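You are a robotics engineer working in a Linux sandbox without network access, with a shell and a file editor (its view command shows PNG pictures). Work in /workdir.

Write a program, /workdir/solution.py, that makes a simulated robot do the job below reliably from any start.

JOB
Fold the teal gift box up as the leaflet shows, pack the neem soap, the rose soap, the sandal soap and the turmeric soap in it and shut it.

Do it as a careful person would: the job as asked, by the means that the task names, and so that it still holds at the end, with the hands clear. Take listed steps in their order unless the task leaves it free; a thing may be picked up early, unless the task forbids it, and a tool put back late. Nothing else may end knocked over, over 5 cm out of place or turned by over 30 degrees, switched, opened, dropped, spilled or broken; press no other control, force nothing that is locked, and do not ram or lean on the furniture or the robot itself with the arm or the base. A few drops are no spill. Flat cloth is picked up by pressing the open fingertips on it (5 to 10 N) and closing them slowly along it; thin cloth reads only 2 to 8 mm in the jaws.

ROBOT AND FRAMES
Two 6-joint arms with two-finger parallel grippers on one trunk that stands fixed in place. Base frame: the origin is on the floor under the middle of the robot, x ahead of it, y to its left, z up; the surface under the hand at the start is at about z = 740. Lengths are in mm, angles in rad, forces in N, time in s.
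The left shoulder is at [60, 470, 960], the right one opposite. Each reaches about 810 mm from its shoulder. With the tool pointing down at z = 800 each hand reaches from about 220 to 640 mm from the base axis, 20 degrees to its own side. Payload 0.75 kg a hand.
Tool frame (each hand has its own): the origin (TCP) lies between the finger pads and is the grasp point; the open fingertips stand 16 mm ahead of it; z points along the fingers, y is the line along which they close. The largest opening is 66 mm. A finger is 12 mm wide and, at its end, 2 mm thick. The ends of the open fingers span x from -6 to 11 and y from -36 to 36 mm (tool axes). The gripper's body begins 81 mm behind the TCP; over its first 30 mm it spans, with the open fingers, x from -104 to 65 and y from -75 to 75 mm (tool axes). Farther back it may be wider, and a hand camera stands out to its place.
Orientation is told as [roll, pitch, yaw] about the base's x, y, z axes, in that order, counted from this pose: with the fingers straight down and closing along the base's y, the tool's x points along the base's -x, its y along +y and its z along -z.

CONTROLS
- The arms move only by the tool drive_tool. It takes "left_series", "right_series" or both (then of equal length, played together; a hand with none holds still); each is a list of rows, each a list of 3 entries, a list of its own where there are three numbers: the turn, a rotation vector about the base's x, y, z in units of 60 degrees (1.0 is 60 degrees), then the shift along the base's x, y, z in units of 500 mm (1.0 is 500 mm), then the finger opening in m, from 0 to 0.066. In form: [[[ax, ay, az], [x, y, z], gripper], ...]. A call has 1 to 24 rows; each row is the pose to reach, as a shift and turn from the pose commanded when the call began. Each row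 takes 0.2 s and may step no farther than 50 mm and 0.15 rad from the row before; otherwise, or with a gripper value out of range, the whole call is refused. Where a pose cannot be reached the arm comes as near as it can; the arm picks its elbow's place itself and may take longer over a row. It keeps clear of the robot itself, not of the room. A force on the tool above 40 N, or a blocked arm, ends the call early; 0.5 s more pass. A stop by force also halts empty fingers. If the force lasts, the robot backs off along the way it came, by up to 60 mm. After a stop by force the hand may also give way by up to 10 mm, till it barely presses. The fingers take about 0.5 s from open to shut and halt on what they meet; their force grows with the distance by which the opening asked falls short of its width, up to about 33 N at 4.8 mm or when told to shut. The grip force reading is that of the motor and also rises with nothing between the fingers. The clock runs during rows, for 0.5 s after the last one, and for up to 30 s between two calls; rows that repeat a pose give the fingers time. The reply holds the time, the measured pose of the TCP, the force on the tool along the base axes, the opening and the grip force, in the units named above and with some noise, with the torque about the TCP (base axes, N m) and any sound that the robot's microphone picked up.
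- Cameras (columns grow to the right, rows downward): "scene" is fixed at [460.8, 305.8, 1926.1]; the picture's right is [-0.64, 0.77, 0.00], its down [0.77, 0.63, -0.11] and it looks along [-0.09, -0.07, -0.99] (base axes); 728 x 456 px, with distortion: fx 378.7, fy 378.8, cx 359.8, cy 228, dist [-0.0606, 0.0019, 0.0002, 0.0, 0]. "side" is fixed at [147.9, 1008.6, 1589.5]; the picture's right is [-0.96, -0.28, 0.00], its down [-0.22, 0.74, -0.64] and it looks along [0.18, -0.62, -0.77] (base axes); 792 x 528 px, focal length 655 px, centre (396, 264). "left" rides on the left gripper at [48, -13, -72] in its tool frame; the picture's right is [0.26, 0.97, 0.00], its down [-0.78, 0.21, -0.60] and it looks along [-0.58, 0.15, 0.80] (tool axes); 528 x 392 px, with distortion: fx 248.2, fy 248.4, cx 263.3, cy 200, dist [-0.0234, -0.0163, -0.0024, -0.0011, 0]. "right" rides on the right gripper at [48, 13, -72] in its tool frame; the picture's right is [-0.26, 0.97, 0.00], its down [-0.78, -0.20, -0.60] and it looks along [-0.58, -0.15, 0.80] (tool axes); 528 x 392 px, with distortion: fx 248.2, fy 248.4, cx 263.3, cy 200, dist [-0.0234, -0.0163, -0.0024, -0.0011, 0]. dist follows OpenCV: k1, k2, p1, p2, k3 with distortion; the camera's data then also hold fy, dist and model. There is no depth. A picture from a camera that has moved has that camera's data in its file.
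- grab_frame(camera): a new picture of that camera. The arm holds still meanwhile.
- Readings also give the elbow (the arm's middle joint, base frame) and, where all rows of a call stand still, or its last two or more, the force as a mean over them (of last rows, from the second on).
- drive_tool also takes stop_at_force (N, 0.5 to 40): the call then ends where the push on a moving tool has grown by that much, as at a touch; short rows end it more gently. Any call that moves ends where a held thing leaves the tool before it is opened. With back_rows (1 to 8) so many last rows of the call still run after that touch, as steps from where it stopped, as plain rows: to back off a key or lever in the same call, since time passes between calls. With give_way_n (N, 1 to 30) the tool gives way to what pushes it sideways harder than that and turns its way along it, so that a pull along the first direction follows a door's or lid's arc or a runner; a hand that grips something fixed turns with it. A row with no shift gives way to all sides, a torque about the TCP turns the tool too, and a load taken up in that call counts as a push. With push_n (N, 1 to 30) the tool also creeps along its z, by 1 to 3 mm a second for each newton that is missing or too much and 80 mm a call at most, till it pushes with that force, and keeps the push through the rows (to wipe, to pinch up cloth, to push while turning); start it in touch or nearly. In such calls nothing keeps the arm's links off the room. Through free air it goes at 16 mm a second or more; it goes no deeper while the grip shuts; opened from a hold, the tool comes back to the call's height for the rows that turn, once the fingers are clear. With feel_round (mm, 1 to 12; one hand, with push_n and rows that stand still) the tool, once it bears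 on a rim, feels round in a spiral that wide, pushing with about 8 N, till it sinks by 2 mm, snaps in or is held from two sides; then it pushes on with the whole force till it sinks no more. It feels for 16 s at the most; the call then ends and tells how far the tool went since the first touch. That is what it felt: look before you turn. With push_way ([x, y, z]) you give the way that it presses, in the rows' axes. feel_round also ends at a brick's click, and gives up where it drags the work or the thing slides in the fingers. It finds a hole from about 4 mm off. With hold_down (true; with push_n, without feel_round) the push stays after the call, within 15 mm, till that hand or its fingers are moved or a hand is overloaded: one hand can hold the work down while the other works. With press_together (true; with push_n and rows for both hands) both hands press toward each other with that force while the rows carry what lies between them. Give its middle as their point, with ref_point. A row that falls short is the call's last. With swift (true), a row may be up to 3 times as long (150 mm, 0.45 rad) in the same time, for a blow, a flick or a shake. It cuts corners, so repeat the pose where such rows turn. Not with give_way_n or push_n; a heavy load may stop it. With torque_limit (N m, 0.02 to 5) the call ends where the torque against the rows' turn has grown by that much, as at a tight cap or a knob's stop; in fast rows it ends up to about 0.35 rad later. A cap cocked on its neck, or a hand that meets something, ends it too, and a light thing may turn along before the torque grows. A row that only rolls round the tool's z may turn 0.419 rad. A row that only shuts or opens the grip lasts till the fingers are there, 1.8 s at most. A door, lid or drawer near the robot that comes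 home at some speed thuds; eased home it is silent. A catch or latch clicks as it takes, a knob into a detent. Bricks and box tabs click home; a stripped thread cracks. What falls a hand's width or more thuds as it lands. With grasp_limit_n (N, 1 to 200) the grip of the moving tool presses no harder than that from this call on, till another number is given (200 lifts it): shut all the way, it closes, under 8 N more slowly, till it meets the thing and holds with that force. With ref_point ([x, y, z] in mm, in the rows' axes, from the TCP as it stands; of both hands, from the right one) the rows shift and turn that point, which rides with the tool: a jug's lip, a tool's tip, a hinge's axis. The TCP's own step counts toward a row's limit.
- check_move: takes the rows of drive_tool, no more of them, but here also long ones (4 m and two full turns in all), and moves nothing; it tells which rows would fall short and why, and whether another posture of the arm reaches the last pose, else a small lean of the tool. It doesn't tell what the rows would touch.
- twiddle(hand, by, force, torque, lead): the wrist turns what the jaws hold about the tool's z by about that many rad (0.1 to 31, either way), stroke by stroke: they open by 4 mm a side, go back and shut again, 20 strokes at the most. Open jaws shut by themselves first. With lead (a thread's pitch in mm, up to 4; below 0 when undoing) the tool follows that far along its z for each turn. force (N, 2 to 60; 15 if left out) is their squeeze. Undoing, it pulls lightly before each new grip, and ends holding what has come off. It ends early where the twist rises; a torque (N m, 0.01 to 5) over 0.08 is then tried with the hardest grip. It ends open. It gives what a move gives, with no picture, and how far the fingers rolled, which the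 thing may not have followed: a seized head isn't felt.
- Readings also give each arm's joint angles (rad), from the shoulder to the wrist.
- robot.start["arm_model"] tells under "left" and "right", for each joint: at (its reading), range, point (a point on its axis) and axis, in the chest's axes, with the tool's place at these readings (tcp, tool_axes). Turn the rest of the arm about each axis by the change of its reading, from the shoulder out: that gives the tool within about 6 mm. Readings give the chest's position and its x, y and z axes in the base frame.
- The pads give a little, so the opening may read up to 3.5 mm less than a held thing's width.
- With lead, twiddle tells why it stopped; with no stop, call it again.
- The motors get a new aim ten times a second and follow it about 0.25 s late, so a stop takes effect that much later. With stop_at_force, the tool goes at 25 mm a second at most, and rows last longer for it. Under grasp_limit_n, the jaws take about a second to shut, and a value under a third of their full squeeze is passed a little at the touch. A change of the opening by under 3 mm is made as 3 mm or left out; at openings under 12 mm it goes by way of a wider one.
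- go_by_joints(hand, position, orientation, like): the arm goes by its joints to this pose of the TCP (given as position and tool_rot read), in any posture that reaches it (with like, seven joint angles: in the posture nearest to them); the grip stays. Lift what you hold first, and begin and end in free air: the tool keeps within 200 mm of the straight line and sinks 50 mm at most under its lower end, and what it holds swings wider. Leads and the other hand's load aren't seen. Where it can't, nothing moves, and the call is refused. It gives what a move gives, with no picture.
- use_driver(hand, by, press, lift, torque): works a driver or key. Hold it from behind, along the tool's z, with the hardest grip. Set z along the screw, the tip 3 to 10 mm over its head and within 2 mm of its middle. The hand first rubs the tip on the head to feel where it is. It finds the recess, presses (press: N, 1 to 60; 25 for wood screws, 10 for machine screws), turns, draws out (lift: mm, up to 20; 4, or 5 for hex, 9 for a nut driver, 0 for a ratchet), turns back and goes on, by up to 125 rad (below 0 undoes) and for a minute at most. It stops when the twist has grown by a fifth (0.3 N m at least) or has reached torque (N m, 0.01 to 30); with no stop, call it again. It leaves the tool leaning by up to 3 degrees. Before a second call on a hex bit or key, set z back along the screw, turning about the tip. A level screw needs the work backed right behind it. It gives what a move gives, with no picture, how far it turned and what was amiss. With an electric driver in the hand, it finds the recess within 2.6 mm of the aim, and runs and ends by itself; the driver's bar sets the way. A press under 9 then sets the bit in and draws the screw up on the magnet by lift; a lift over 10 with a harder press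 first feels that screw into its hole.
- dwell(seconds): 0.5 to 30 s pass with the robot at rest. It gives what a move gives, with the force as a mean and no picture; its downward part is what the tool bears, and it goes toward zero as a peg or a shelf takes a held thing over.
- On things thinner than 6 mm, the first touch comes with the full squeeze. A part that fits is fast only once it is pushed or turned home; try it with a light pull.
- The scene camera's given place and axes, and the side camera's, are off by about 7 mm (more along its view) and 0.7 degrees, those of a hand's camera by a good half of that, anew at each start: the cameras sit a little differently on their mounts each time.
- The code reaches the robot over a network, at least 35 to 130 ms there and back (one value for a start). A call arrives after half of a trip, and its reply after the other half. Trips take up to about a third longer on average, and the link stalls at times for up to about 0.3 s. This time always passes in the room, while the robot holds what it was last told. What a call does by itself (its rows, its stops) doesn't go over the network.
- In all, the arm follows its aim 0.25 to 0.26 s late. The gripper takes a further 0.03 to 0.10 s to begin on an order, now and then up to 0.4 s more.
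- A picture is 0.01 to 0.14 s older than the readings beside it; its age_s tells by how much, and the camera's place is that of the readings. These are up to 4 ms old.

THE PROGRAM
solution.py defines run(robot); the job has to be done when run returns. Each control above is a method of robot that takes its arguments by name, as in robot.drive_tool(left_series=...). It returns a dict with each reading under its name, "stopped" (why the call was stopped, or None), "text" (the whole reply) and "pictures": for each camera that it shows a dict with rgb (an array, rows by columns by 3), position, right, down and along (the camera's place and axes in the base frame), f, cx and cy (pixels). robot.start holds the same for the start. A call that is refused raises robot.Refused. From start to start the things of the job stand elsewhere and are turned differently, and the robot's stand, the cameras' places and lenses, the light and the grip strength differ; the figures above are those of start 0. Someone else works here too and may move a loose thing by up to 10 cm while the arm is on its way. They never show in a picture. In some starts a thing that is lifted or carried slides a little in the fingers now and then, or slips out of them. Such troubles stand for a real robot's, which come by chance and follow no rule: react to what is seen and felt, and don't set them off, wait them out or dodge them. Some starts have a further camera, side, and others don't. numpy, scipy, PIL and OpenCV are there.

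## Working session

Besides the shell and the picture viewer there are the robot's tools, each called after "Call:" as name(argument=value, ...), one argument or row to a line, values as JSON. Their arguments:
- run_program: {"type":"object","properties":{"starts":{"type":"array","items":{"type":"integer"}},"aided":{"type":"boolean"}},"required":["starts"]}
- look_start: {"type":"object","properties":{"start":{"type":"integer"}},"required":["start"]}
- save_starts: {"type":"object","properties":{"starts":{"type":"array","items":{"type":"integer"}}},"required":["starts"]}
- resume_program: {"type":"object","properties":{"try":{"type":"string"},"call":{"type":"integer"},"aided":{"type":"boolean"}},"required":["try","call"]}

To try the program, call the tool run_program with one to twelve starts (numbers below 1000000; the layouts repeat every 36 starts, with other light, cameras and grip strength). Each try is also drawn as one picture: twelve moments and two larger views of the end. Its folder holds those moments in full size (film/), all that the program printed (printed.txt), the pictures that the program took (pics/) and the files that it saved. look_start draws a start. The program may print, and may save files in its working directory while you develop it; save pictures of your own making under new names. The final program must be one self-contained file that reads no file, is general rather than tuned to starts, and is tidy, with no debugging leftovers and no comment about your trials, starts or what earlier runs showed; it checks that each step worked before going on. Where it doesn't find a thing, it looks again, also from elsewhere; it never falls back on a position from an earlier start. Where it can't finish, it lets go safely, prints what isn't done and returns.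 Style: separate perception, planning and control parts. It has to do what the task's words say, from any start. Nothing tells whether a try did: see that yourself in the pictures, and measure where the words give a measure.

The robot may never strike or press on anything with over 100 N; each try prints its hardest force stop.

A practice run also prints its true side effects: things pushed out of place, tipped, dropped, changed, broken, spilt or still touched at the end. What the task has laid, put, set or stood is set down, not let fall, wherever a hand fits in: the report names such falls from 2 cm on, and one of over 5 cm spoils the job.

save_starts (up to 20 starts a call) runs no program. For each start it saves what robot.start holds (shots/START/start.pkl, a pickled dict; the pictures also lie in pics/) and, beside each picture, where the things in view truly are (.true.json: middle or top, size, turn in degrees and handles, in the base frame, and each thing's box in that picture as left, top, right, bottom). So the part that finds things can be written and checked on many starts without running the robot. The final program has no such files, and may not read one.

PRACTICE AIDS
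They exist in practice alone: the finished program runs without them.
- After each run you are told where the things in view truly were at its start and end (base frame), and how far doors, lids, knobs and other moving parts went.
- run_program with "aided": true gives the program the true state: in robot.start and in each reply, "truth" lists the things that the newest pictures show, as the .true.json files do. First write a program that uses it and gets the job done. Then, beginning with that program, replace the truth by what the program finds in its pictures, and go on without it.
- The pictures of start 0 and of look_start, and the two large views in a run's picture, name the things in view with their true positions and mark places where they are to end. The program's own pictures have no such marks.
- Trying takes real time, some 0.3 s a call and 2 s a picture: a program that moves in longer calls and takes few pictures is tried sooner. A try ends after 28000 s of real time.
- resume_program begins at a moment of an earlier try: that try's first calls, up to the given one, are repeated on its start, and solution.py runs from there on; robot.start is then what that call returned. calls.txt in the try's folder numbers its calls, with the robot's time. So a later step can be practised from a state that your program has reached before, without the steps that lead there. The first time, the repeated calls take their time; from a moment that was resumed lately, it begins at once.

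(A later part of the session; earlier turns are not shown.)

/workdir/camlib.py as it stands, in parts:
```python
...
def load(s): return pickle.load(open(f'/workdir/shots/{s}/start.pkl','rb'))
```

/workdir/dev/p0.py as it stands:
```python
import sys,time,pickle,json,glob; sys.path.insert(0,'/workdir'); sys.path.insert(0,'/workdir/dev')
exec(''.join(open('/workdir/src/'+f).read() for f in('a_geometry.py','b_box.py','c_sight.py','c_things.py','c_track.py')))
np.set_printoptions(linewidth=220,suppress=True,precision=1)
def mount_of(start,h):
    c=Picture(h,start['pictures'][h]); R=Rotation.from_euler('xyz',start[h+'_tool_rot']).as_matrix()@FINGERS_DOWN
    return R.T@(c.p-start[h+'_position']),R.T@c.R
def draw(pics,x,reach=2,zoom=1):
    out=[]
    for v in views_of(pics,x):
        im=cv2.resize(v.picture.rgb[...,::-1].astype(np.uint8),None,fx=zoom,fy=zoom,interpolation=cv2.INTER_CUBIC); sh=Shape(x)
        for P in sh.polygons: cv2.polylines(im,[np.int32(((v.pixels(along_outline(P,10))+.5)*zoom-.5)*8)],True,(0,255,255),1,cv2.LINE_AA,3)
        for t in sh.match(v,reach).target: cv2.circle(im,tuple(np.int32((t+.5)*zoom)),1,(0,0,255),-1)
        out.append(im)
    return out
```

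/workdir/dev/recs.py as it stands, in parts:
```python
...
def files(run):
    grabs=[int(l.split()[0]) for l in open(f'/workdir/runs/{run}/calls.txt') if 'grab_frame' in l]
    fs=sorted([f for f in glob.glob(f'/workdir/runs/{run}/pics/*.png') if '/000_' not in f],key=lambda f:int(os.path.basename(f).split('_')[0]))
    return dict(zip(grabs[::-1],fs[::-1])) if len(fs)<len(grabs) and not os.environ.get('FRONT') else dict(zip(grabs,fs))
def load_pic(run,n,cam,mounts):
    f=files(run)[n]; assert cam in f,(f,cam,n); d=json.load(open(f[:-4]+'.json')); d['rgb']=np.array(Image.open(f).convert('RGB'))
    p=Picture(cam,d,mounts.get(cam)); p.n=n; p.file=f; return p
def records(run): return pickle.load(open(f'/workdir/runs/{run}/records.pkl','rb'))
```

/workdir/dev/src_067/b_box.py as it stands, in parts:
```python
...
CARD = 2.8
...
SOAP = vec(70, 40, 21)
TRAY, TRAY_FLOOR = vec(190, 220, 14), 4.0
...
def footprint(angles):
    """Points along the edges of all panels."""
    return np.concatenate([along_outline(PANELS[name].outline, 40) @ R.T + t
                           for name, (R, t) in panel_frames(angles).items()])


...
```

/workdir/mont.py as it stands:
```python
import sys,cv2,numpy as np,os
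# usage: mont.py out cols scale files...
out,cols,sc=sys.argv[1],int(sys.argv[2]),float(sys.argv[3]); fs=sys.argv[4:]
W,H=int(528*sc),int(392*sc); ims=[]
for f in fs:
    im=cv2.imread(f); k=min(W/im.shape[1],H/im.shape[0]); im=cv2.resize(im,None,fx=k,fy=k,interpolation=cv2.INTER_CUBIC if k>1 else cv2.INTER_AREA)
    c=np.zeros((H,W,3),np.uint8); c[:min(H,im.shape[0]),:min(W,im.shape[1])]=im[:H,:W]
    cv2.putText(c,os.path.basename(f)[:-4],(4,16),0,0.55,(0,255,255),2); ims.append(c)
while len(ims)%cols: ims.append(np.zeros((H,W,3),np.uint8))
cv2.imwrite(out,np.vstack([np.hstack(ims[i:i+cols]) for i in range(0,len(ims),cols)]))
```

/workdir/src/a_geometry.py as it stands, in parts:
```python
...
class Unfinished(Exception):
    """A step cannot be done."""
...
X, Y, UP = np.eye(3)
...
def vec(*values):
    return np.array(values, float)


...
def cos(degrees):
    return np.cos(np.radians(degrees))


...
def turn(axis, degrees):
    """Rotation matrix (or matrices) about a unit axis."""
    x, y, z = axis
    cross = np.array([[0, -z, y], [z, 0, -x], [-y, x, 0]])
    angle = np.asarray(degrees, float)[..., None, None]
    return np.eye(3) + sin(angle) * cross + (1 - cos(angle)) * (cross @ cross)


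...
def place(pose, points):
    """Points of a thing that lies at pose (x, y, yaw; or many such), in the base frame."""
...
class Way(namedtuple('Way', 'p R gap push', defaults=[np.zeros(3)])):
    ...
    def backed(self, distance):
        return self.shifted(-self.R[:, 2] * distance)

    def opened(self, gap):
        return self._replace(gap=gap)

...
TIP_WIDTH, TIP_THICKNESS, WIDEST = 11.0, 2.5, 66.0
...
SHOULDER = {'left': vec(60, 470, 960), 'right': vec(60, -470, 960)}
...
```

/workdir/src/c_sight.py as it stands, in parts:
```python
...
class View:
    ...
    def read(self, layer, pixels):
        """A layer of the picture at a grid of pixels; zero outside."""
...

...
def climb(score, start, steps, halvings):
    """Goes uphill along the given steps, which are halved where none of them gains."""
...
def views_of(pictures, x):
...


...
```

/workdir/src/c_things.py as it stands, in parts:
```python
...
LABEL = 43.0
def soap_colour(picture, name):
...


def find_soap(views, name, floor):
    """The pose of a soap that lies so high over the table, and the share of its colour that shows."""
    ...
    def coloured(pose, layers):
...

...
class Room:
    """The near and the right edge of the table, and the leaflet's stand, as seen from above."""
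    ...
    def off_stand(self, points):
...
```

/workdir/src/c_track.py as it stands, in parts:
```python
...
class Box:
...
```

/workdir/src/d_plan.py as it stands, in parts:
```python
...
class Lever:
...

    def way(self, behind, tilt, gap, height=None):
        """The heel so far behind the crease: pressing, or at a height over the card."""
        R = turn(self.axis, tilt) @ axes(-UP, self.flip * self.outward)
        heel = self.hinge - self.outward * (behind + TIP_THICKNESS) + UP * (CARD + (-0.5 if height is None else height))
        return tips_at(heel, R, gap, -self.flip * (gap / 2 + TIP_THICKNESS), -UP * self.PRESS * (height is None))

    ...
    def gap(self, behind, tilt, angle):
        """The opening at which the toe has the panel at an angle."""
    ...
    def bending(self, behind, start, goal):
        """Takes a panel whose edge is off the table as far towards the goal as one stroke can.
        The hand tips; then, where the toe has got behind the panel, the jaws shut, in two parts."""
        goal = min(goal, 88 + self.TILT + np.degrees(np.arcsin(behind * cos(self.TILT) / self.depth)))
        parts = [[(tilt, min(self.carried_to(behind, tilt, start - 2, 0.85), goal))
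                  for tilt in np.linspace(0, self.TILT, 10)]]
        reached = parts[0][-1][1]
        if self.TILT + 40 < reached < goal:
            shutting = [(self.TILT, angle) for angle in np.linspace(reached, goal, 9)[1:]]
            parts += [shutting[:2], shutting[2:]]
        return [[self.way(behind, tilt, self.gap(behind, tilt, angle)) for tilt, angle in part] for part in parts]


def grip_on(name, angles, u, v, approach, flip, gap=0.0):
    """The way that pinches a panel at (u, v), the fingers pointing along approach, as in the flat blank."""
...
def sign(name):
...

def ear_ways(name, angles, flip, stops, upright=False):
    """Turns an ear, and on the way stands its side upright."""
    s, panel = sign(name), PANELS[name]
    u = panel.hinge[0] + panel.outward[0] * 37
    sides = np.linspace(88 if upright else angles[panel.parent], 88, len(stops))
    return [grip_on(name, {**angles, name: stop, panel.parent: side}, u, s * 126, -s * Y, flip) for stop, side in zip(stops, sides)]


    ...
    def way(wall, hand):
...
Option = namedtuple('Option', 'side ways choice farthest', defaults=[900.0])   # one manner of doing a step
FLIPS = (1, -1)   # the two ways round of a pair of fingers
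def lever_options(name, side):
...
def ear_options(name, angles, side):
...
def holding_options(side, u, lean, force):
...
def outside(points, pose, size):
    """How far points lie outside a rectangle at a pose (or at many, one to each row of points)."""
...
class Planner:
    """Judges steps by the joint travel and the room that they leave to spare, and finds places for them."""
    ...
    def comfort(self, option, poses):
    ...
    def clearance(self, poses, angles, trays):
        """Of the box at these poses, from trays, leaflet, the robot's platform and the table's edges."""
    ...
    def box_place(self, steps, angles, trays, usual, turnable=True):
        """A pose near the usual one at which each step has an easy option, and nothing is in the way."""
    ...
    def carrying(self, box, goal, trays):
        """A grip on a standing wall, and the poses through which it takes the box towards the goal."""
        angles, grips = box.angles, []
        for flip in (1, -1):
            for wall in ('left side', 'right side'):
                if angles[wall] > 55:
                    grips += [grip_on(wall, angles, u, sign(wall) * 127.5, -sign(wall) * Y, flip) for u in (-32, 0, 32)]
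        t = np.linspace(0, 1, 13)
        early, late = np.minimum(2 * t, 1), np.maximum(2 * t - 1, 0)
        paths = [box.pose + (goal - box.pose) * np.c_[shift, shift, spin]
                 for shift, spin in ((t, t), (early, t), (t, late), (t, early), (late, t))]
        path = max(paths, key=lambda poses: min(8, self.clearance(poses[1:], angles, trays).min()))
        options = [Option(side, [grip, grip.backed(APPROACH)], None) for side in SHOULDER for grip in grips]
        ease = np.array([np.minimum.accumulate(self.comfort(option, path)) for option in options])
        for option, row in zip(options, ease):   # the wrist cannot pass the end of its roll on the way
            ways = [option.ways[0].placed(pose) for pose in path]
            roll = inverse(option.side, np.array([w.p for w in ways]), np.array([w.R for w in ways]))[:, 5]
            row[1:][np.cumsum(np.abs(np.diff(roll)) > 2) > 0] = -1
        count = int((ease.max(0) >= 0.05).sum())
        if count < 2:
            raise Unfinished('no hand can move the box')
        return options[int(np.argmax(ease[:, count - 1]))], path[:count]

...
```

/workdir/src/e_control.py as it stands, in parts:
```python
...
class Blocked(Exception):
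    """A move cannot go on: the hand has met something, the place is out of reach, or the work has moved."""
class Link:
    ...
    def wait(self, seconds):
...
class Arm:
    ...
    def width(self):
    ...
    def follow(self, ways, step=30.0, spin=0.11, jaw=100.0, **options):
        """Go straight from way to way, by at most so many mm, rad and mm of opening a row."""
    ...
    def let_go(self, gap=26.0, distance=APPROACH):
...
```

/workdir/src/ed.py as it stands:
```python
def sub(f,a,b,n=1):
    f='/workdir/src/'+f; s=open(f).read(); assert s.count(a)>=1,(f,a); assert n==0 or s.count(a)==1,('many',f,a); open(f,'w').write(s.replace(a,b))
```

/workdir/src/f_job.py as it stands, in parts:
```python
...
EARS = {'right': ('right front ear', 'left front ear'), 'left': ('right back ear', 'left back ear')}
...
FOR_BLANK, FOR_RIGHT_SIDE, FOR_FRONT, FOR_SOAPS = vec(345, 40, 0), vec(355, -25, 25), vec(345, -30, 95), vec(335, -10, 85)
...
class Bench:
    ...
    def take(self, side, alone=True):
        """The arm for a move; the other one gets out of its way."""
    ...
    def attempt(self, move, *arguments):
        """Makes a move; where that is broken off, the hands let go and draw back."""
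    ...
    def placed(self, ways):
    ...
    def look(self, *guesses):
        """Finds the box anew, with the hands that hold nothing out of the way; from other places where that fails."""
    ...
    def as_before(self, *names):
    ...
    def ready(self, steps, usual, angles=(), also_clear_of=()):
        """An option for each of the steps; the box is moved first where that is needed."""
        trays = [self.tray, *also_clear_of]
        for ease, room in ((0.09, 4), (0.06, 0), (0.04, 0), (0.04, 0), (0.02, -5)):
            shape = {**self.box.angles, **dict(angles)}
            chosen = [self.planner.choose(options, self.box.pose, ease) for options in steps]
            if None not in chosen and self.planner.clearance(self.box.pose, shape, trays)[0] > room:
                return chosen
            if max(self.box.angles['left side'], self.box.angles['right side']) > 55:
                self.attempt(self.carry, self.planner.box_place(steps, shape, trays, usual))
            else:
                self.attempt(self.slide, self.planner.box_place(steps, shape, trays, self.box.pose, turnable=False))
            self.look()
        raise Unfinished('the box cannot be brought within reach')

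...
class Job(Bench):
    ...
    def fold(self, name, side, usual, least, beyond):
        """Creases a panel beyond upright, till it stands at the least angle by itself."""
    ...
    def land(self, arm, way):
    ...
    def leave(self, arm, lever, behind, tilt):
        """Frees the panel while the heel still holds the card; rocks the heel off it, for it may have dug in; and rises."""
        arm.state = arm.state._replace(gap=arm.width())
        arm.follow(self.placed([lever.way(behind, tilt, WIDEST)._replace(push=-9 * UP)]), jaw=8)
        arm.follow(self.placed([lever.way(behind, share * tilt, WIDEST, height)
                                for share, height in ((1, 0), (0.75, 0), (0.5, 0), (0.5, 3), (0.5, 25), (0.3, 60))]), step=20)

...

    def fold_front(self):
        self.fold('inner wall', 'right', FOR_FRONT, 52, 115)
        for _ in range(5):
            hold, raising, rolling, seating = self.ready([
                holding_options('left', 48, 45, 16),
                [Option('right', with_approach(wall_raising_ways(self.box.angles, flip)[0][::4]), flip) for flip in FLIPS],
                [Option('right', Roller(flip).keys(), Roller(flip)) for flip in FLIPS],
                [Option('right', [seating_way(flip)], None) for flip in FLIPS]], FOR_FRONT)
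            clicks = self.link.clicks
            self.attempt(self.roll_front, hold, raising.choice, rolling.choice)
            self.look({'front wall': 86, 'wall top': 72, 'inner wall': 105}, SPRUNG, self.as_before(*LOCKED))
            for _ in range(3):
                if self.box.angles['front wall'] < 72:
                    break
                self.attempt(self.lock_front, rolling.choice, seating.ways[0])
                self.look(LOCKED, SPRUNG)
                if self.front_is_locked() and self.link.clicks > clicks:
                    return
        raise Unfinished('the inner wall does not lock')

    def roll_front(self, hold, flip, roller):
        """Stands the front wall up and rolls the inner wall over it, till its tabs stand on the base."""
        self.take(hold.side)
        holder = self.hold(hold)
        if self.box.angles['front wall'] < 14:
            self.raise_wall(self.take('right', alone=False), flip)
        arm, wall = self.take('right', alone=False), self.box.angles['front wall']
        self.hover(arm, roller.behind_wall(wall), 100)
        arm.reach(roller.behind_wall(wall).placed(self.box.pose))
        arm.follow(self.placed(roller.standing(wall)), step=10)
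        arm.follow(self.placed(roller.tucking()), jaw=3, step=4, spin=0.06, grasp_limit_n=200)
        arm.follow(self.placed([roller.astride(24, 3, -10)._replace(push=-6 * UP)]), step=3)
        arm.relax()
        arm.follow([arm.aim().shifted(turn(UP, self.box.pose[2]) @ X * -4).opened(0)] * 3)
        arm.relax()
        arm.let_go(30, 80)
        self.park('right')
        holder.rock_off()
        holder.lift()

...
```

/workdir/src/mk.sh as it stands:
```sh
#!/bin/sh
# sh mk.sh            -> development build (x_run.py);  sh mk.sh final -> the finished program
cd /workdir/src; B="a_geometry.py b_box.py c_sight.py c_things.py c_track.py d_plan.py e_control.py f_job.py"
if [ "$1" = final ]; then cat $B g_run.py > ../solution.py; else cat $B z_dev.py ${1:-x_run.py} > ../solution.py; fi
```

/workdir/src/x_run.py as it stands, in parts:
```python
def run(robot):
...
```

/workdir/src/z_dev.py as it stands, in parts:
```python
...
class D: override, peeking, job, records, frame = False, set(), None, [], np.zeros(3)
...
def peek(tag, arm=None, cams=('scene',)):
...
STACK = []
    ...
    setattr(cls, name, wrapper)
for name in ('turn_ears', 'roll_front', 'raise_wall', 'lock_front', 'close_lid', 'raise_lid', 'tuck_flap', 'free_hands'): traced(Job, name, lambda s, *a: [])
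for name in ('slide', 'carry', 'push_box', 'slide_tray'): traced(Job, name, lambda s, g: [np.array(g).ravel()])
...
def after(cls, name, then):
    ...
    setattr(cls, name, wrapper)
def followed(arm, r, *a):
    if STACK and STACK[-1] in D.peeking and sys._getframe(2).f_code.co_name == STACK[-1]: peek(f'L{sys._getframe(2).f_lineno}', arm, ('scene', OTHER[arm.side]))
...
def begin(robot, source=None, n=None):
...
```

```bash
cd /workdir; cat src/c_things.py; cat src/c_track.py; cat dev/recs.py; sed -n 678,688p runs/079_start1/calls.txt | cut -c1-120
```

```text
# ---- The tray, the soaps and the room

def find_tray(views):
    """The pose of the tray, which is less red than the table and has a bright rim; and how well it shows."""
    rim = along_outline(rectangle(*TRAY[:2] - 5), 14)
    outward = np.sign(rim) * (np.abs(rim) > TRAY / 2 - 3) * (1, 1, 0)
    rim, outward = (points[np.abs(outward).sum(1) == 1] for points in (rim, outward))

    def score(poses):
        total = 0
        for view in views:
            def at(layer, out, height):
                return view.read(layer, view.pixels(place(poses, rim + outward * out + UP * height)))

            picture = view.picture
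            plain = at(picture.is_plain, 10, 0) * at(picture.is_plain, -10, TRAY_FLOOR)
            step = at(picture.tint[..., 0], 10, 0) - at(picture.tint[..., 0], -10, TRAY_FLOOR)
            total += (np.clip(step / 0.015, -1, 1) * plain).mean(1)
        return total / len(views)

    poses = block(np.arange(290, 740, 14), np.arange(-500, 60, 14), np.arange(0, 180, 10))
    for spacing in (4, 1.5, 0):
        scores = np.concatenate([score(part) for part in np.array_split(poses, len(poses) // 5000 + 1)])
        poses = poses[np.argmax(scores)] + block(*[np.arange(-3, 4)] * 3) * spacing * vec(1, 1, 0.6)
    return poses[0], scores.max()


# In the order of packing: each soap's hue, as a direction in the plane of tints, and the breadth of that.
SOAP_HUES = {'neem soap': (140, 25), 'rose soap': (-35, 30), 'sandal soap': (35, 20), 'turmeric soap': (76, 18)}
LABEL = 43.0


def soap_colour(picture, name):
    hue, breadth = SOAP_HUES[name]
    red, yellow = np.moveaxis(picture.tint, -1, 0)
    near = np.abs(np.degrees(np.arctan2(yellow, red)) - hue) < breadth
    return np.clip((np.hypot(red, yellow) - 0.04) / 0.05, 0, 1) * near * (picture.light > 25)


def find_soap(views, name, floor):
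    """The pose of a soap that lies so high over the table, and the share of its colour that shows."""
    colours = [soap_colour(view.picture, name) for view in views]
    evidence = [colour - 0.35 for colour in colours]
    solid = np.r_[rectangle(*SOAP[:2], floor), rectangle(*SOAP[:2], floor + SOAP[2])]
    label = rectangle(LABEL, SOAP[1], floor + SOAP[2])

    def coloured(pose, layers):
        return vec(*(view.sum_over(layer, place(pose, solid)) - view.sum_over(layer, place(pose, label))
                     for view, layer in zip(views, layers)))

    def score(pose):
        return coloured(pose, evidence).sum()

    above = sum(from_above(view, colour, floor + SOAP[2]) for view, colour in zip(views, colours))
    above = cv2.GaussianBlur(above, (0, 0), 30 / CELL) * (GRID[..., 0] > PLATFORM_FRONT)
    middle = GRID[np.unravel_index(np.argmax(above), above.shape)][:2]
    tries = [np.r_[middle + turn(UP, yaw)[:2, 0] * along, yaw] for yaw in range(0, 180, 15) for along in (-25, 0, 25)]
    pose = max((climb(score, start, np.diag([8.0, 8, 8]), 4) for start in sorted(tries, key=score)[-3:]),
               key=lambda result: result[1])[0]
    return pose, coloured(pose, colours) / (coloured(pose, [np.ones_like(colour) for colour in colours]) + 5)


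class Room:
    """The near and the right edge of the table, and the leaflet's stand, as seen from above."""

    def __init__(self, view):
        picture, xs, ys = view.picture, GRID[:, 0, 0], GRID[0, :, 1]
        seen = from_above(view, np.ones_like(picture.light)) > 0.99
        yellow = from_above(view, np.where(picture.is_teal, 30, picture.yellow.clip(0, 60)))

        def edge(places, strip, axis, before):
            profile = (yellow * seen * strip).sum(axis) / ((seen * strip).sum(axis) + 1e-3)
            enough = (seen * strip).sum(axis) > 8
            rise = (profile[3:] - profile[:-3]) * enough[:-3] * (places[3:] < before)
            return places[np.argmax(rise) + 2] if rise.max() > 0.2 * np.median(profile[enough]) else places[enough][0]

        self.near = edge(xs, (ys > -250) & (ys < 500), 1, 330)
        self.right = edge(ys, ((xs > 260) & (xs < 620))[:, None], 0, -150)
        paper = (from_above(view, picture.is_white) > 0.5) & (xs > 340)[:, None] & (ys > 200)
        paper = cv2.morphologyEx(np.uint8(paper), cv2.MORPH_OPEN, np.ones((3, 3)))
        free = np.ones(seen.shape, np.uint8)
        for patch in patches(paper, 3000)[:1]:
            cv2.fillConvexPoly(free, cv2.convexHull(np.int32(cells(patch)[:, ::-1])), 0)
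        self.from_stand = cv2.distanceTransform(free, cv2.DIST_L2, 5).clip(0, 100) * CELL

    def off_stand(self, points):
        return self.from_stand[tuple(np.moveaxis(cells(points), -1, 0))]

    def on_table(self, points):
        return np.minimum(points[..., 0] - self.near, points[..., 1] - self.right)


# ---- Keeping track

CAMERAS = ('scene', 'left', 'right')
CAMERA_SPREAD = np.r_[8, 8, 8, 10, 10, 10, [4, 4, 4, 5, 5, 5, 15, 8, 8, 50, 50, 50, 3, 3, 3, 4, 4] * 2]
AIMING_STEPS = np.concatenate([UNKNOWNS[ERRORS['scene']][3:] * 8] + [UNKNOWNS[ERRORS[side]][9:12] * 40 for side in SHOULDER])
SWEEPS = {name: np.arange(-50 if name.endswith('ear') else 0, 111, 10) for name in CREASES}   # where creases are looked for


class Box:
    def __init__(self):
        self.pose, self.angles = vec(350, 150, 0), dict.fromkeys(CREASES, 0.0)

    def middle(self):
        edges = footprint(self.angles)
        return place(self.pose, (edges.min(0) + edges.max(0)) / 2)


def tool_axes(readings, side):
    return Rotation.from_euler('xyz', readings[side + '_tool_rot']).as_matrix() @ FINGERS_DOWN


def merit(fit):
    return fit.agreeing - fit.contradicted


def is_sound(fit):
    return fit.agreeing > 40 and fit.contradicted < 0.5 * fit.agreeing


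class Eyes:
    """Takes the pictures, and keeps what they tell of the box and of the cameras' errors."""

    def __init__(self, robot):
        self.robot, self.box, self.errors, self.mounts = robot, Box(), np.zeros(len(CAMERA_SPREAD)), {}
        self.worked = set()   # the creases that may no longer be flat
        for side in SHOULDER:
            camera, tool = Picture(side, robot.start['pictures'][side]), tool_axes(robot.start, side)
            self.mounts[side] = tool.T @ (camera.p - robot.start[side + '_position']), tool.T @ camera.R

    def shoot(self, *cameras):
        return [Picture(camera, self.robot.grab_frame(camera=camera)['pictures'][camera], self.mounts.get(camera))
                for camera in cameras]

    def unknowns(self, angles=()):
        return np.r_[self.box.pose, list({**self.box.angles, **dict(angles)}.values()), self.errors]

    def views(self, pictures):
        return views_of(pictures, self.unknowns())

    def flaws(self, side):
        return Flaws(side, self.unknowns()[ERRORS[side]][6:])

    def adopt(self, fit):
        """Takes a fit over if it agrees with the pictures."""
        if is_sound(fit):
            self.box.pose, self.box.angles = fit.x[POSE].copy(), dict(zip(CREASES, fit.x[ANGLES]))
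            self.errors = fit.x[ANGLES.stop:]
        return is_sound(fit)

    def calibrate(self, pictures, search=False):
        """Finds the flat blank and, from its outline, how far the cameras and the joints' readings are off."""
        def refine(x):
            x = climb(lambda x: likeness(views_of(pictures, x), x), x, np.r_[POSE_STEPS / 2, AIMING_STEPS], 2)[0]
            spread = np.r_[50, 50, 10, np.zeros(len(CREASES)), CAMERA_SPREAD]
            return fit_edges(pictures, x, x * (np.arange(len(x)) < ANGLES.stop), spread, (16, 12, 8, 5, 3, 2, 2))

        starts = search_table(self.views(pictures), self.unknowns()) if search else [self.unknowns()]
        return self.adopt(max(map(refine, starts), key=merit))

    def locate(self, pictures, guesses):
        """Finds the box, whose angles are likely to be as before but for one of the guesses."""
        views = self.views(pictures)
        loose = [name for name in CREASES if any(name in guess for guess in guesses)]
        steps = np.r_[POSE_STEPS / 4, UNKNOWNS[[ANGLE[name] for name in loose]] * 8]
        freedom = np.array([name in loose for name in CREASES])
        self.worked |= set(loose)

        def score(expected, x):
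            change = np.abs(x - expected)[ANGLES]
            return likeness(views, x) - np.where(freedom, 0.8 * change, np.minimum(6 * change, 120 + 0.5 * change)).sum()

        def refine(starts):
            rough = [climb(partial(score, x), x, POSE_STEPS / 2, 2)[0] for x in starts]
            expected, (x, _) = max(((x, climb(partial(score, x), x, steps * 2, 2)) for x in rough), key=lambda pair: pair[1][1])
            for name in sorted(filter(self.worked.__contains__, SWEEPS), key=lambda name: name not in loose):
                x = max([x, *(x + UNKNOWNS[ANGLE[name]] * (angle - x[ANGLE[name]]) for angle in SWEEPS[name])],
                        key=partial(score, expected))
            changed = np.abs(x - expected)[ANGLES] > 0
            x = climb(partial(score, expected), x, np.r_[POSE_STEPS / 8, UNKNOWNS[ANGLES][changed | freedom] * 5], 1)[0]
            return fit_edges(pictures, x, x, np.r_[20, 20, 5, 2 + 4 * (changed | freedom), 0 * self.errors], (5, 3, 2, 2))

        starts = [self.unknowns(guess) for guess in guesses]
        return self.adopt(refine(starts)) or self.adopt(refine([x for start in starts for x in search_table(views, start)]))

    def box_is_in_place(self, pictures):
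        x = self.unknowns()
        score = partial(likeness, self.views(pictures))
        best, value = climb(score, x, POSE_STEPS / 2, 2)
        return np.abs((best - x)[POSE] / (9, 9, 4)).max() < 1 or value < score(x) + 60
exec(open('/workdir/dev/p0.py').read())
from PIL import Image
import functools,os
@functools.lru_cache(None)
def files(run):
    grabs=[int(l.split()[0]) for l in open(f'/workdir/runs/{run}/calls.txt') if 'grab_frame' in l]
    fs=sorted([f for f in glob.glob(f'/workdir/runs/{run}/pics/*.png') if '/000_' not in f],key=lambda f:int(os.path.basename(f).split('_')[0]))
    return dict(zip(grabs[::-1],fs[::-1])) if len(fs)<len(grabs) and not os.environ.get('FRONT') else dict(zip(grabs,fs))
def load_pic(run,n,cam,mounts):
    f=files(run)[n]; assert cam in f,(f,cam,n); d=json.load(open(f[:-4]+'.json')); d['rgb']=np.array(Image.open(f).convert('RGB'))
    p=Picture(cam,d,mounts.get(cam)); p.n=n; p.file=f; return p
def records(run): return pickle.load(open(f'/workdir/runs/{run}/records.pkl','rb'))
678 1270.9 s grab_frame
679 1271.0 s grab_frame
680 1275.8 s drive_tool
681 1275.8 s grab_frame
682 1276.0 s grab_frame
683 1279.3 s drive_tool
684 1282.5 s drive_tool
685 1282.6 s grab_frame
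686 1282.7 s grab_frame
687 1282.8 s grab_frame
688 1287.4 s drive_tool
```

```bash
cd /workdir; cat > /tmp/t1.py <<'E'
exec(open('/workdir/dev/recs.py').read())
f=files('079_start1'); print(f[681],f[682],f[679-2])
import subprocess; subprocess.run(['python3','mont.py','/tmp/a.png','2','0.9',f[681],f[682]])
E
cat dev/p0.py | head; python3 /tmp/t1.py
```

```text
import sys,time,pickle,json,glob; sys.path.insert(0,'/workdir'); sys.path.insert(0,'/workdir/dev')
exec(''.join(open('/workdir/src/'+f).read() for f in('a_geometry.py','b_box.py','c_sight.py','c_things.py','c_track.py')))
np.set_printoptions(linewidth=220,suppress=True,precision=1)
def mount_of(start,h):
    c=Picture(h,start['pictures'][h]); R=Rotation.from_euler('xyz',start[h+'_tool_rot']).as_matrix()@FINGERS_DOWN
    return R.T@(c.p-start[h+'_position']),R.T@c.R
def draw(pics,x,reach=2,zoom=1):
    out=[]
    for v in views_of(pics,x):
        im=cv2.resize(v.picture.rgb[...,::-1].astype(np.uint8),None,fx=zoom,fy=zoom,interpolation=cv2.INTER_CUBIC); sh=Shape(x)
/workdir/runs/079_start1/pics/711_scene.png /workdir/runs/079_start1/pics/712_right.png /workdir/runs/079_start1/pics/707_scene.png
```

View /tmp/a.png

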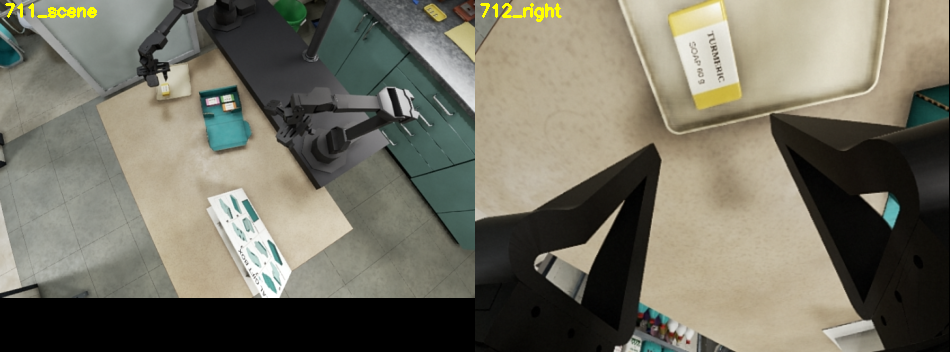

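```bash
cd /workdir; sed -n 1,110p src/c_sight.py; cat > /tmp/t1.py <<'E'
exec(open('/workdir/dev/recs.py').read())
run='079_start1'; mounts,recs=records(run); r=[r for r in recs if r['pics'][-1][0]==679][0]; x=r['after']
pics=[load_pic(run,681,'scene',mounts),load_pic(run,682,'right',mounts)]
for ps in (pics,pics[:1],pics[1:]): print(find_soap(views_of(ps,x),'turmeric soap',TRAY_FLOOR))
cv2.imwrite('/tmp/a.png',np.hstack([np.uint8(255*soap_colour(p,'turmeric soap'))[:392] for p in pics]))
p=pics[1]
for n,(c,r_) in dict(soap=(245,25),soap2=(265,108),tray=(350,60),table=(300,250),table2=(100,100)).items(): print(n,p.rgb[r_,c],p.tint[r_,c].round(3).tolist(),np.degrees(np.arctan2(*p.tint[r_,c][::-1])))
E
python3 /tmp/t1.py
```

```text
# ======================================================================================
# Perception: the model of the box is fitted to the outline of the teal in pictures
# ======================================================================================

def shade(darkness):
    """Teal is sorted into the shades 2 (as lying card) to 6 (as standing card); 1 is the table, 0 all else."""
    return 2 + np.round(4 * np.clip(darkness, 0, 1))


# How well what is seen (columns) agrees with the shade that the model expects there (rows).
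AGREEMENT = np.zeros((16, 16), np.int8)
AGREEMENT[2:7, 1], AGREEMENT[2:7, 2:7] = -7, 7 - np.abs(np.arange(5) - np.arange(5)[:, None])


class Picture:
    """A picture sorted by colour, its lens, and the place that is given for its camera."""

    def __init__(self, camera, data, mount=None):
        self.camera, self.mount = camera, mount
        self.p = vec(*data['position'])
        self.R = Rotation.from_matrix(np.array([data['right'], data['down'], data['along']]).T).as_matrix()
        self.focal, self.middle = vec(data['f'], data.get('fy', data['f'])), vec(data['cx'], data['cy'])
        self.distortion = data.get('dist', np.zeros(5))
        if mount:
            tool = self.R @ mount[1].T
            self.joints = inverse(camera, self.p - tool @ mount[0], tool)
        self.rgb = data['rgb'].astype(np.float32)
        self.teal = self.rgb @ np.float32([-1, 0.5, 0.5])
        self.light, smooth = self.rgb.mean(2), cv2.GaussianBlur(self.rgb, (0, 0), 0.6)
        self.is_teal = self.teal / (3 * self.light + 30) > 0.09
        self.yellow = smooth @ np.float32([0.7, 0.3, -1])
        warmth = self.yellow / (smooth.sum(2) + 30)
        beige = (self.light > 100) & (warmth > 0.03)
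        warmth, light = warmth - np.median(np.r_[warmth[beige], 0.08]), self.light / np.median(np.r_[self.light[beige], 160])
        self.is_table = ((warmth > -0.034) & (light > 0.62)) | ((warmth > -0.012) & (light > 0.42))
        self.is_white = ((warmth < -0.034) & (light > 0.8) | (warmth < -0.018) & (light > 1.2)) & (warmth > -0.13)
        tint = -np.diff(smooth) / (smooth.sum(2, keepdims=True) + 30)   # red over green, green over blue
        self.tint = tint - np.median(np.r_[tint[beige], [[0.04, 0.05]]], 0)
        self.is_plain = self.is_table & (np.linalg.norm(self.tint, axis=2) < 0.06)
        lit = np.percentile(np.r_[self.light[self.is_teal], 1], 85)
        self.kind = np.uint8(np.where(self.is_teal, shade((0.8 - self.light / lit) / 0.35), self.is_table))


class View:
    """A picture with its camera where it truly is. The errors are those of the camera's place
    (mm and mrad along its axes) and, for a hand's camera, the flaws of its arm."""

    def __init__(self, picture, errors):
        self.picture, p, R = picture, picture.p, picture.R
        if picture.mount:
            tcp, tool = Flaws(picture.camera, errors[6:]).forward(picture.joints)
            p, R = tcp + tool @ picture.mount[0], tool @ picture.mount[1]
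        self.p, self.R = p + R @ errors[:3], R @ cv2.Rodrigues(errors[3:6] / 1000)[0]

    def pixels(self, points):
        local = (points - self.p) @ self.R
        x, y = np.moveaxis(local[..., :2] / np.maximum(local[..., 2:], 5), -1, 0)
        k1, k2, p1, p2, k3 = self.picture.distortion
        r2 = np.minimum(x * x + y * y, 2.6)   # beyond the picture's corners the lens model is void
        gain, xy = 1 + r2 * (k1 + r2 * (k2 + r2 * k3)), np.clip(x * y, -1.3, 1.3)
        bent = np.stack([x * gain + 2 * p1 * xy + p2 * (r2 + 2 * np.minimum(x * x, r2)),
                         y * gain + 2 * p2 * xy + p1 * (r2 + 2 * np.minimum(y * y, r2))], -1)
        return np.clip(bent * self.picture.focal + self.picture.middle, -3000, 3000)

    def read(self, layer, pixels):
        """A layer of the picture at a grid of pixels; zero outside."""
        return cv2.remap(layer.astype(np.float32), pixels.astype(np.float32), None, cv2.INTER_LINEAR)

    def paint(self, polygons, values):
        """A picture of convex polygons (or the hulls of solids), the higher over the lower."""
        canvas = np.zeros(self.picture.light.shape, np.uint8)
        ends = np.cumsum([len(polygon) for polygon in polygons])[:-1]
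        corners = np.split(np.int32(self.pixels(np.concatenate(polygons)) * 8), ends)
        for i in np.argsort([polygon[:, 2].sum() / len(polygon) for polygon in polygons]):
            cv2.fillConvexPoly(canvas, cv2.convexHull(corners[i]), int(values[i]), shift=3)
        return canvas

    def sum_over(self, layer, solid):
        mask = self.paint([solid], [1])
        return cv2.mean(layer, mask)[0] * cv2.countNonZero(mask)


def climb(score, start, steps, halvings):
    """Goes uphill along the given steps, which are halved where none of them gains."""
    best, here = score(start), start
    for scale in 0.5 ** np.arange(halvings + 1):
        for _ in range(12):
            before = best
            for step in np.r_[steps, -steps] * scale:
                value = score(here + step)
                if value > best:
                    best, here = value, here + step
            if best == before:
                break
    return here, best


# All unknowns stand in one vector: the pose of the box, its angles, and the errors of the cameras.
POSE, ANGLES = slice(0, 3), slice(3, 17)
ERRORS = {'scene': slice(17, 23), 'left': slice(23, 40), 'right': slice(40, 57)}
UNKNOWNS = np.eye(57)
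ANGLE = {name: 3 + i for i, name in enumerate(CREASES)}


def blank_map():
    """Which panel lies at each millimetre of the flat blank (-1: none), counted from (-200, -200)."""
    labels = np.full((500, 400), -1, np.int32)
    for i, panel in enumerate(PANELS.values()):
(array([ 588.5, -199.3,   68. ]), array([0.3, 0.5]))
(array([ 568.5, -257.2,   74. ]), array([0.7]))
(array([ 567. , -256.5,   73.5]), array([0.6]))
soap [231. 219. 165.] [-0.004, 0.036] 96.35227833162249
soap2 [200. 179.  66.] [0.022, 0.189] 83.28461937440133
tray [195. 187. 161.] [-0.009, -0.003] -163.3460790516179
table [190. 179. 153.] [-0.002, -0.002] -132.60242070496966
table2 [182. 171. 146.] [-0.001, -0.002] -116.38698599541387
```

View /tmp/a.png

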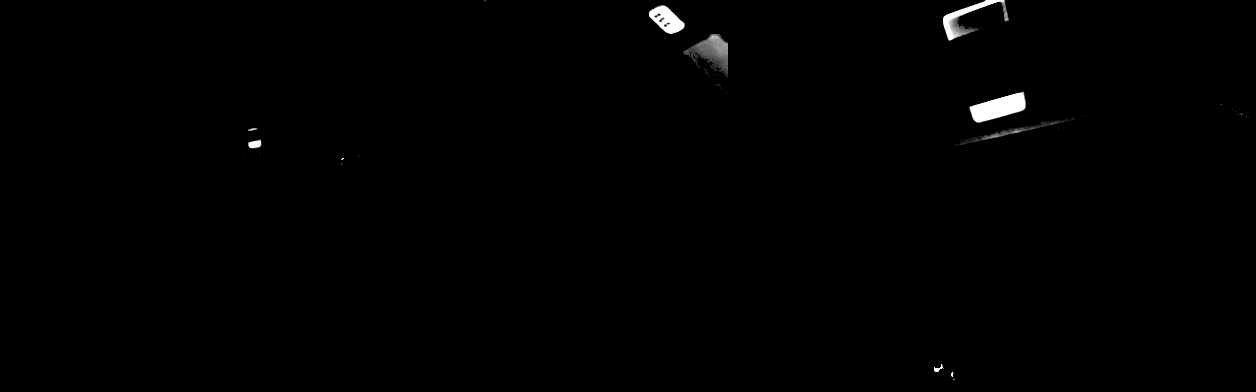

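```bash
cd /workdir/src; python3 - <<'E'
from ed import sub
sub('c_things.py','''    pose = max((climb(score, start, np.diag([8.0, 8, 8]), 4) for start in sorted(tries, key=score)[-3:]),
               key=lambda result: result[1])[0]
''','''    pose = best_of(sorted(tries, key=score)[-4:])
    lengthwise = turn(UP, pose[2]) @ X * (SOAP[0] + LABEL) / 2   # one coloured end may have been taken for the other
    pose = best_of([pose, pose + lengthwise, pose - lengthwise])
''')
sub('c_things.py','''        return coloured(pose, evidence).sum()
''','''        return coloured(pose, evidence).sum()

    def best_of(starts):
        return max((climb(score, start, np.diag([8.0, 8, 8]), 4) for start in starts), key=lambda result: result[1])[0]
''')
E
python3 /tmp/t1.py | head -3; cat > /workdir/dev/pl.py <<'E'
exec(open('/workdir/dev/p0.py').read())
exec(''.join(open('/workdir/src/'+f).read() for f in('d_plan.py','e_control.py','f_job.py')))
def kept(run,n):
    k,room=pickle.load(open(f'/workdir/runs/{run}/kept.pkl','rb')); arms,pose,angles,errors,mounts,tray,home,*_=pickle.loads(k[n])
    P=Planner(Room.__new__(Room)); P.room.__dict__.update(room); b=Box(); b.pose,b.angles=pose,angles
    return P,b,tray,home
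E
cat > /tmp/t2.py <<'E'
exec(open('/workdir/dev/pl.py').read())
P,b,tray,home=kept('079_start19',212); print(b.pose,tray,home,P.room.near,P.room.right,{k:round(v) for k,v in b.angles.items() if abs(v)>3})
holds = {'right': holding_options('left', 185, 20, 9), 'left': holding_options('right', -145, -25, 9)}
steps=sum([[holds[s]]+[ear_options(n,b.angles,s) for n in ns] for s,ns in EARS.items()],[])
for pose in (b.pose,vec(360,-20,95),vec(345,-30,95),vec(340,-60,95)):
    print(pose,[round(float(max(P.comfort(o,pose)[0] for o in st)),3) for st in steps],P.clearance(pose,b.angles,[tray]))
    pts=place(pose,footprint(b.angles)); print('   stand',P.room.off_stand(pts).min(),'tray',outside(pts,tray,TRAY).min())
gr=[(w,f,u,grip_on(w,b.angles,u,sign(w)*127.5,-sign(w)*Y,f)) for f in FLIPS for w in('left side','right side') for u in(-32,0,32)]
for s in SHOULDER: print(s,np.array([P.comfort(Option(s,[g[3],g[3].backed(40)],None),b.pose)[0] for g in gr]).round(2).tolist())
print(np.array(P.clearance(b.pose,b.angles,[tray])))
E
python3 /tmp/t2.py
```

```text
(array([ 566.8, -256.7,   72. ]), array([0.6, 0.6]))
(array([ 568.5, -257.2,   74. ]), array([0.7]))
(array([ 567. , -256.5,   72. ]), array([0.6]))
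[357.5 -19.9  94.6] [ 458.  -344.5   20.9] [ 404.5 -268.    21.5] 160.0 -428.0 {'left side': 74, 'right side': 78, 'right front ear': -4, 'right back ear': -3}
[357.5 -19.9  94.6] [0.26, 0.112, 0.014, 0.384, 0.081, 0.012] [41.7]
   stand 111.93799 tray 41.70237618685488
[360. -20.  95.] [0.259, 0.079, 0.014, 0.395, 0.073, 0.012] [41.1]
   stand 111.93799 tray 41.09486042427142
[345. -30.  95.] [0.233, 0.205, -0.023, 0.364, 0.09, -0.085] [37.1]
   stand 127.08838 tray 37.103885670855504
[340. -60.  95.] [0.242, 0.303, -0.06, 0.356, -1.0, -0.085] [10.9]
   stand 155.87598 tray 10.861441437822748
left [0.03, 0.03, 0.03, -1.0, -1.0, -1.0, -0.06, -0.09, -0.07, -1.0, -1.0, -1.0]
right [0.02, 0.03, 0.03, -1.0, -1.0, -1.0, 0.03, 0.03, 0.03, -1.0, -1.0, -1.0]
[41.7]
```

```bash
cd /workdir/runs; sed -n '118,130p' 079_start19/calls.txt | tr '\n' ';'; echo; sed -n '187,199p' 079_start19/calls.txt | tr '\n' ';'; echo; grep -h -B3 '!!.*stopped' 079_*/log.txt 072_*/log.txt | grep -v 'look\|touch\|widths\|^--\|L1' | cut -c1-150 | head -40
```

```text
118 218.1 s drive_tool;119 218.2 s grab_frame;120 219.4 s drive_tool;121 220.2 s drive_tool;122 221.8 s drive_tool;123 225.8 s drive_tool;124 226.8 s drive_tool;125 229.0 s drive_tool;126 231.5 s drive_tool;127 236.1 s drive_tool;128 236.2 s grab_frame;129 236.4 s grab_frame;130 236.5 s grab_frame;
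187 361.7 s drive_tool;188 361.8 s grab_frame;189 362.9 s drive_tool;190 363.8 s drive_tool;191 365.4 s drive_tool;192 368.6 s drive_tool;193 370.1 s drive_tool;194 372.0 s drive_tool;195 374.0 s drive_tool;196 379.3 s drive_tool;197 380.9 s drive_tool;198 381.0 s grab_frame;199 381.1 s grab_frame;
  bend right [ -35. -102.] 1
  !! 184 ['r'] stopped in row 7 (right hand): the force on the tool passed its limit  [] [11 21  0]
  !! 166 ['r'] stopped in row 2 (right hand): the force on the tool passed its limit  [] [-5 -7  6]
  !! 368 ['r'] stopped in row 3 (right hand): the force on the tool passed its limit  [] [3 3 1]
  !! 371 ['r'] stopped in row 4 (right hand): the force on the tool passed its limit  [] [3 3 1]
  !! 441 ['r'] stopped in row 2 (right hand): the force on the tool passed its limit  [] [3 2 0]
  bend left [-35. 102.] 1
  !! 125 ['l'] stopped in row 6 (left hand): the force on the tool passed its limit a [] [-5 16  4]
  bend right [ -35. -102.] 1
  !! 194 ['r'] stopped in row 6 (right hand): the force on the tool passed its limit  [] [ 5 11  2]
  !! 395 ['r'] stopped in row 7 (right hand): the force on the tool passed its limit  [] [ 2  1 -1]
  !! 429 ['r'] stopped in row 5 (right hand): the force on the tool passed its limit  [] [2 2 5]
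  !! 524 ['r'] stopped in row 2 (right hand): the force on the tool passed its limit  [] [ 3  3 -1]
  roll_front
  !! 402 ['r'] stopped in row 2 (right hand): the force on the tool passed its limit  [] [ 7  7 -3]
  !! 447 ['r'] stopped in row 7 (right hand): the force on the tool passed its limit  [] [ 2  4 -1]
  !! 524 ['r'] stopped in row 2 (right hand): the force on the tool passed its limit  [] [3 5 0]
  turn_ears
   pinch 2.0 15.1
  !! 185 ['r'] stopped in row 20 (right hand): the force on the tool passed its limit [] [14 15  2]
  bend left [-35. 102.] 1
   hover 121 left [ 1.1 -0.2 -0.2] 60/0 
  !! 127 ['l'] stopped in row 5 (left hand): the force on the tool passed its limit a [] [-4 13  2]
  bend left [-35. 102.] 1
   hover 147 left [ 1.5 -1.2  0.1] 40/12 
  !! 153 ['l'] stopped in row 6 (left hand): the force on the tool passed its limit a [] [ 3 -6  0]
  bend right [ -35. -102.] 1
   hover 234 right [2.6 1.  0.2] 20/2 
  !! 240 ['r'] stopped in row 6 (right hand): the force on the tool passed its limit  [] [ 5 13  0]
   hover 269 right [ 0.4  0.8 -0.1] 38/6 
   pinch 1.8 32.9
  !! 273 ['r'] stopped in row 24 (right hand): the force on the tool passed its limit [] [18 18  2]
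  bend left [-35. 102.] 1
   hover 128 left [ 1.  -1.   0.4] 44/0 
  !! 134 ['l'] stopped in row 6 (left hand): the force on the tool passed its limit a [] [ 0 -1  0]
   pinch 1.7 32.6
   hover 271 right [ 0.5 -1.1 -0. ] 15/8 
  !! 272 ['r'] stopped in row 2 (right hand): the force on the tool passed its limit  [] [-1 -1  3]
   hover 284 left [1.9 0.9 0.2] 42/0 
   hover 291 right [ 0.5 -1.9 -0. ] 9/6 
```

```bash
cd /workdir/src; python3 - <<'E'
from ed import sub
# sides may lean: grips are planned for a side that the fingers have stood up
sub('d_plan.py','''    sides = np.linspace(88 if upright else angles[panel.parent], 88, len(stops))
''','''    sides = np.linspace(88 if upright else stood_up(angles[panel.parent]), 88, len(stops))
''')
sub('d_plan.py','''def ear_ways(name''','''def stood_up(angle):
    """The angle that a leaning side takes between fingers that are kept as upright as its lean allows."""
    return min(88, angle + 12)


def ear_ways(name''')
sub('d_plan.py','''                    grips += [grip_on(wall, angles, u, sign(wall) * 127.5, -sign(wall) * Y, flip) for u in (-32, 0, 32)]
''','''                    held = {**angles, wall: stood_up(angles[wall])}
                    grips += [grip_on(wall, held, u, sign(wall) * 127.5, -sign(wall) * Y, flip) for u in (-32, 0, 32)]
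''')
sub('d_plan.py','''        count = int((ease.max(0) >= 0.05).sum())
        if count < 2:
            raise Unfinished('no hand can move the box')
''','''        count = int((ease.max(0) >= np.clip(ease[:, 1].max(), 0.015, 0.05)).sum())
        if count < 2:
            raise Blocked('no hand can move the box')
''')
sub('d_plan.py','''    def way(self, behind, tilt, gap, height=None):
        """The heel so far behind the crease: pressing, or at a height over the card."""
''','''    def way(self, behind, tilt, gap, height=None, press=PRESS):
        """The heel so far behind the crease: pressing, or at a height over the card."""
''')
sub('d_plan.py',"-UP * self.PRESS * (height is None))","-UP * press * (height is None))")
sub('d_plan.py','''        return [[self.way(behind, tilt, self.gap(behind, tilt, angle)) for tilt, angle in part] for part in parts]
''','''        return [[self.way(behind, tilt, self.gap(behind, tilt, angle), press=press) for tilt, angle in part]
                for part, press in zip(parts, (self.PRESS, 14, 10))]

    def tipping(self, behind, width, tilt):
        """Tips over with the foot of a standing panel pinched at this width, till the toe is over the crease."""
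        shut = (behind + TIP_THICKNESS) * cos(tilt) + CARD / 2 - TIP_THICKNESS
        return [self.way(behind, tilt * t, width + (shut + 1 - width) * t).opened(shut) for t in np.linspace(0, 1, 11)]
''')
sub('f_job.py','''        arm.follow(self.placed([lever.way(behind, tilt, WIDEST)._replace(push=-9 * UP)]), jaw=8)
''','''        arm.follow(self.placed([lever.way(behind, tilt, WIDEST, press=9)]), jaw=8)
''')
sub('f_job.py','''            if max(self.box.angles['left side'], self.box.angles['right side']) > 55:
                self.attempt(self.carry, self.planner.box_place(steps, shape, trays, usual))
            else:
                self.attempt(self.slide, self.planner.box_place(steps, shape, trays, self.box.pose, turnable=False))
            self.look()
''','''            by_side = max(self.box.angles['left side'], self.box.angles['right side']) > 55
            goal = self.planner.box_place(steps, shape, trays, usual if by_side else self.box.pose, turnable=by_side)
            if np.linalg.norm((goal - self.box.pose) * (1, 1, 3)) > 7:
                self.attempt(self.carry if by_side else self.slide, goal)
                self.look()
''')
sub('f_job.py','''    def fold_front(self):
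        self.fold('inner wall', 'right', FOR_FRONT, 52, 115)
''','''    def crease_wall_top(self, arm, lever):
        """Of the two creases at the wall's top, either may have given. This makes sure of the front wall's."""
        behind, tilt = 12, 28
        self.land(arm, lever.way(behind, 0, WIDEST - 1))
        arm.follow(self.placed([lever.way(behind, 0, 21)]), jaw=4, grasp_limit_n=15)
        arm.follow(self.placed(lever.tipping(behind, 19, tilt)[:1] * 3))
        arm.follow(self.placed(lever.tipping(behind, arm.width(), tilt)))
        self.link.wait(3)
        self.leave(arm, lever, behind, tilt)

    def fold_front(self):
        self.fold('inner wall', 'right', FOR_FRONT, 52, 115)
        self.attempt(self.crease_wall_top, self.take('right'), self.ready([lever_options('inner wall', 'right')], FOR_FRONT)[0].choice)
        self.look(self.as_before('wall top'), {'wall top': 60, 'inner wall': 30})
''')
sub('f_job.py','''        arm.let_go(30, 80)
''','''        arm.let_go(max(30, arm.width() + 14), 80)
''')
sub('z_dev.py',"('turn_ears', 'roll_front',","('turn_ears', 'crease_wall_top', 'roll_front',")
sub('z_dev.py',"def followed(arm","after(Link, 'wait', lambda s, r, t: STACK[-1:] == ['crease_wall_top'] and peek('held', s.arms['right'], ('scene', 'left')))\ndef followed(arm")
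E
cat > x_run.py <<'E'
def run(robot):
    D.peeking = {'crease_wall_top', 'roll_front', 'lock_front', 'close_lid', 'tuck_flap'}
    steps(begin(robot, '079_start33', 348), 3, 4)
E
sh mk.sh; python3 /tmp/t2.py | head -4
```

```text
[357.5 -19.9  94.6] [ 458.  -344.5   20.9] [ 404.5 -268.    21.5] 160.0 -428.0 {'left side': 74, 'right side': 78, 'right front ear': -4, 'right back ear': -3}
[357.5 -19.9  94.6] [0.26, 0.182, 0.177, 0.384, 0.081, 0.149] [41.7]
   stand 111.93799 tray 41.70237618685488
[360. -20.  95.] [0.259, 0.169, 0.177, 0.395, 0.073, 0.161] [41.1]
```

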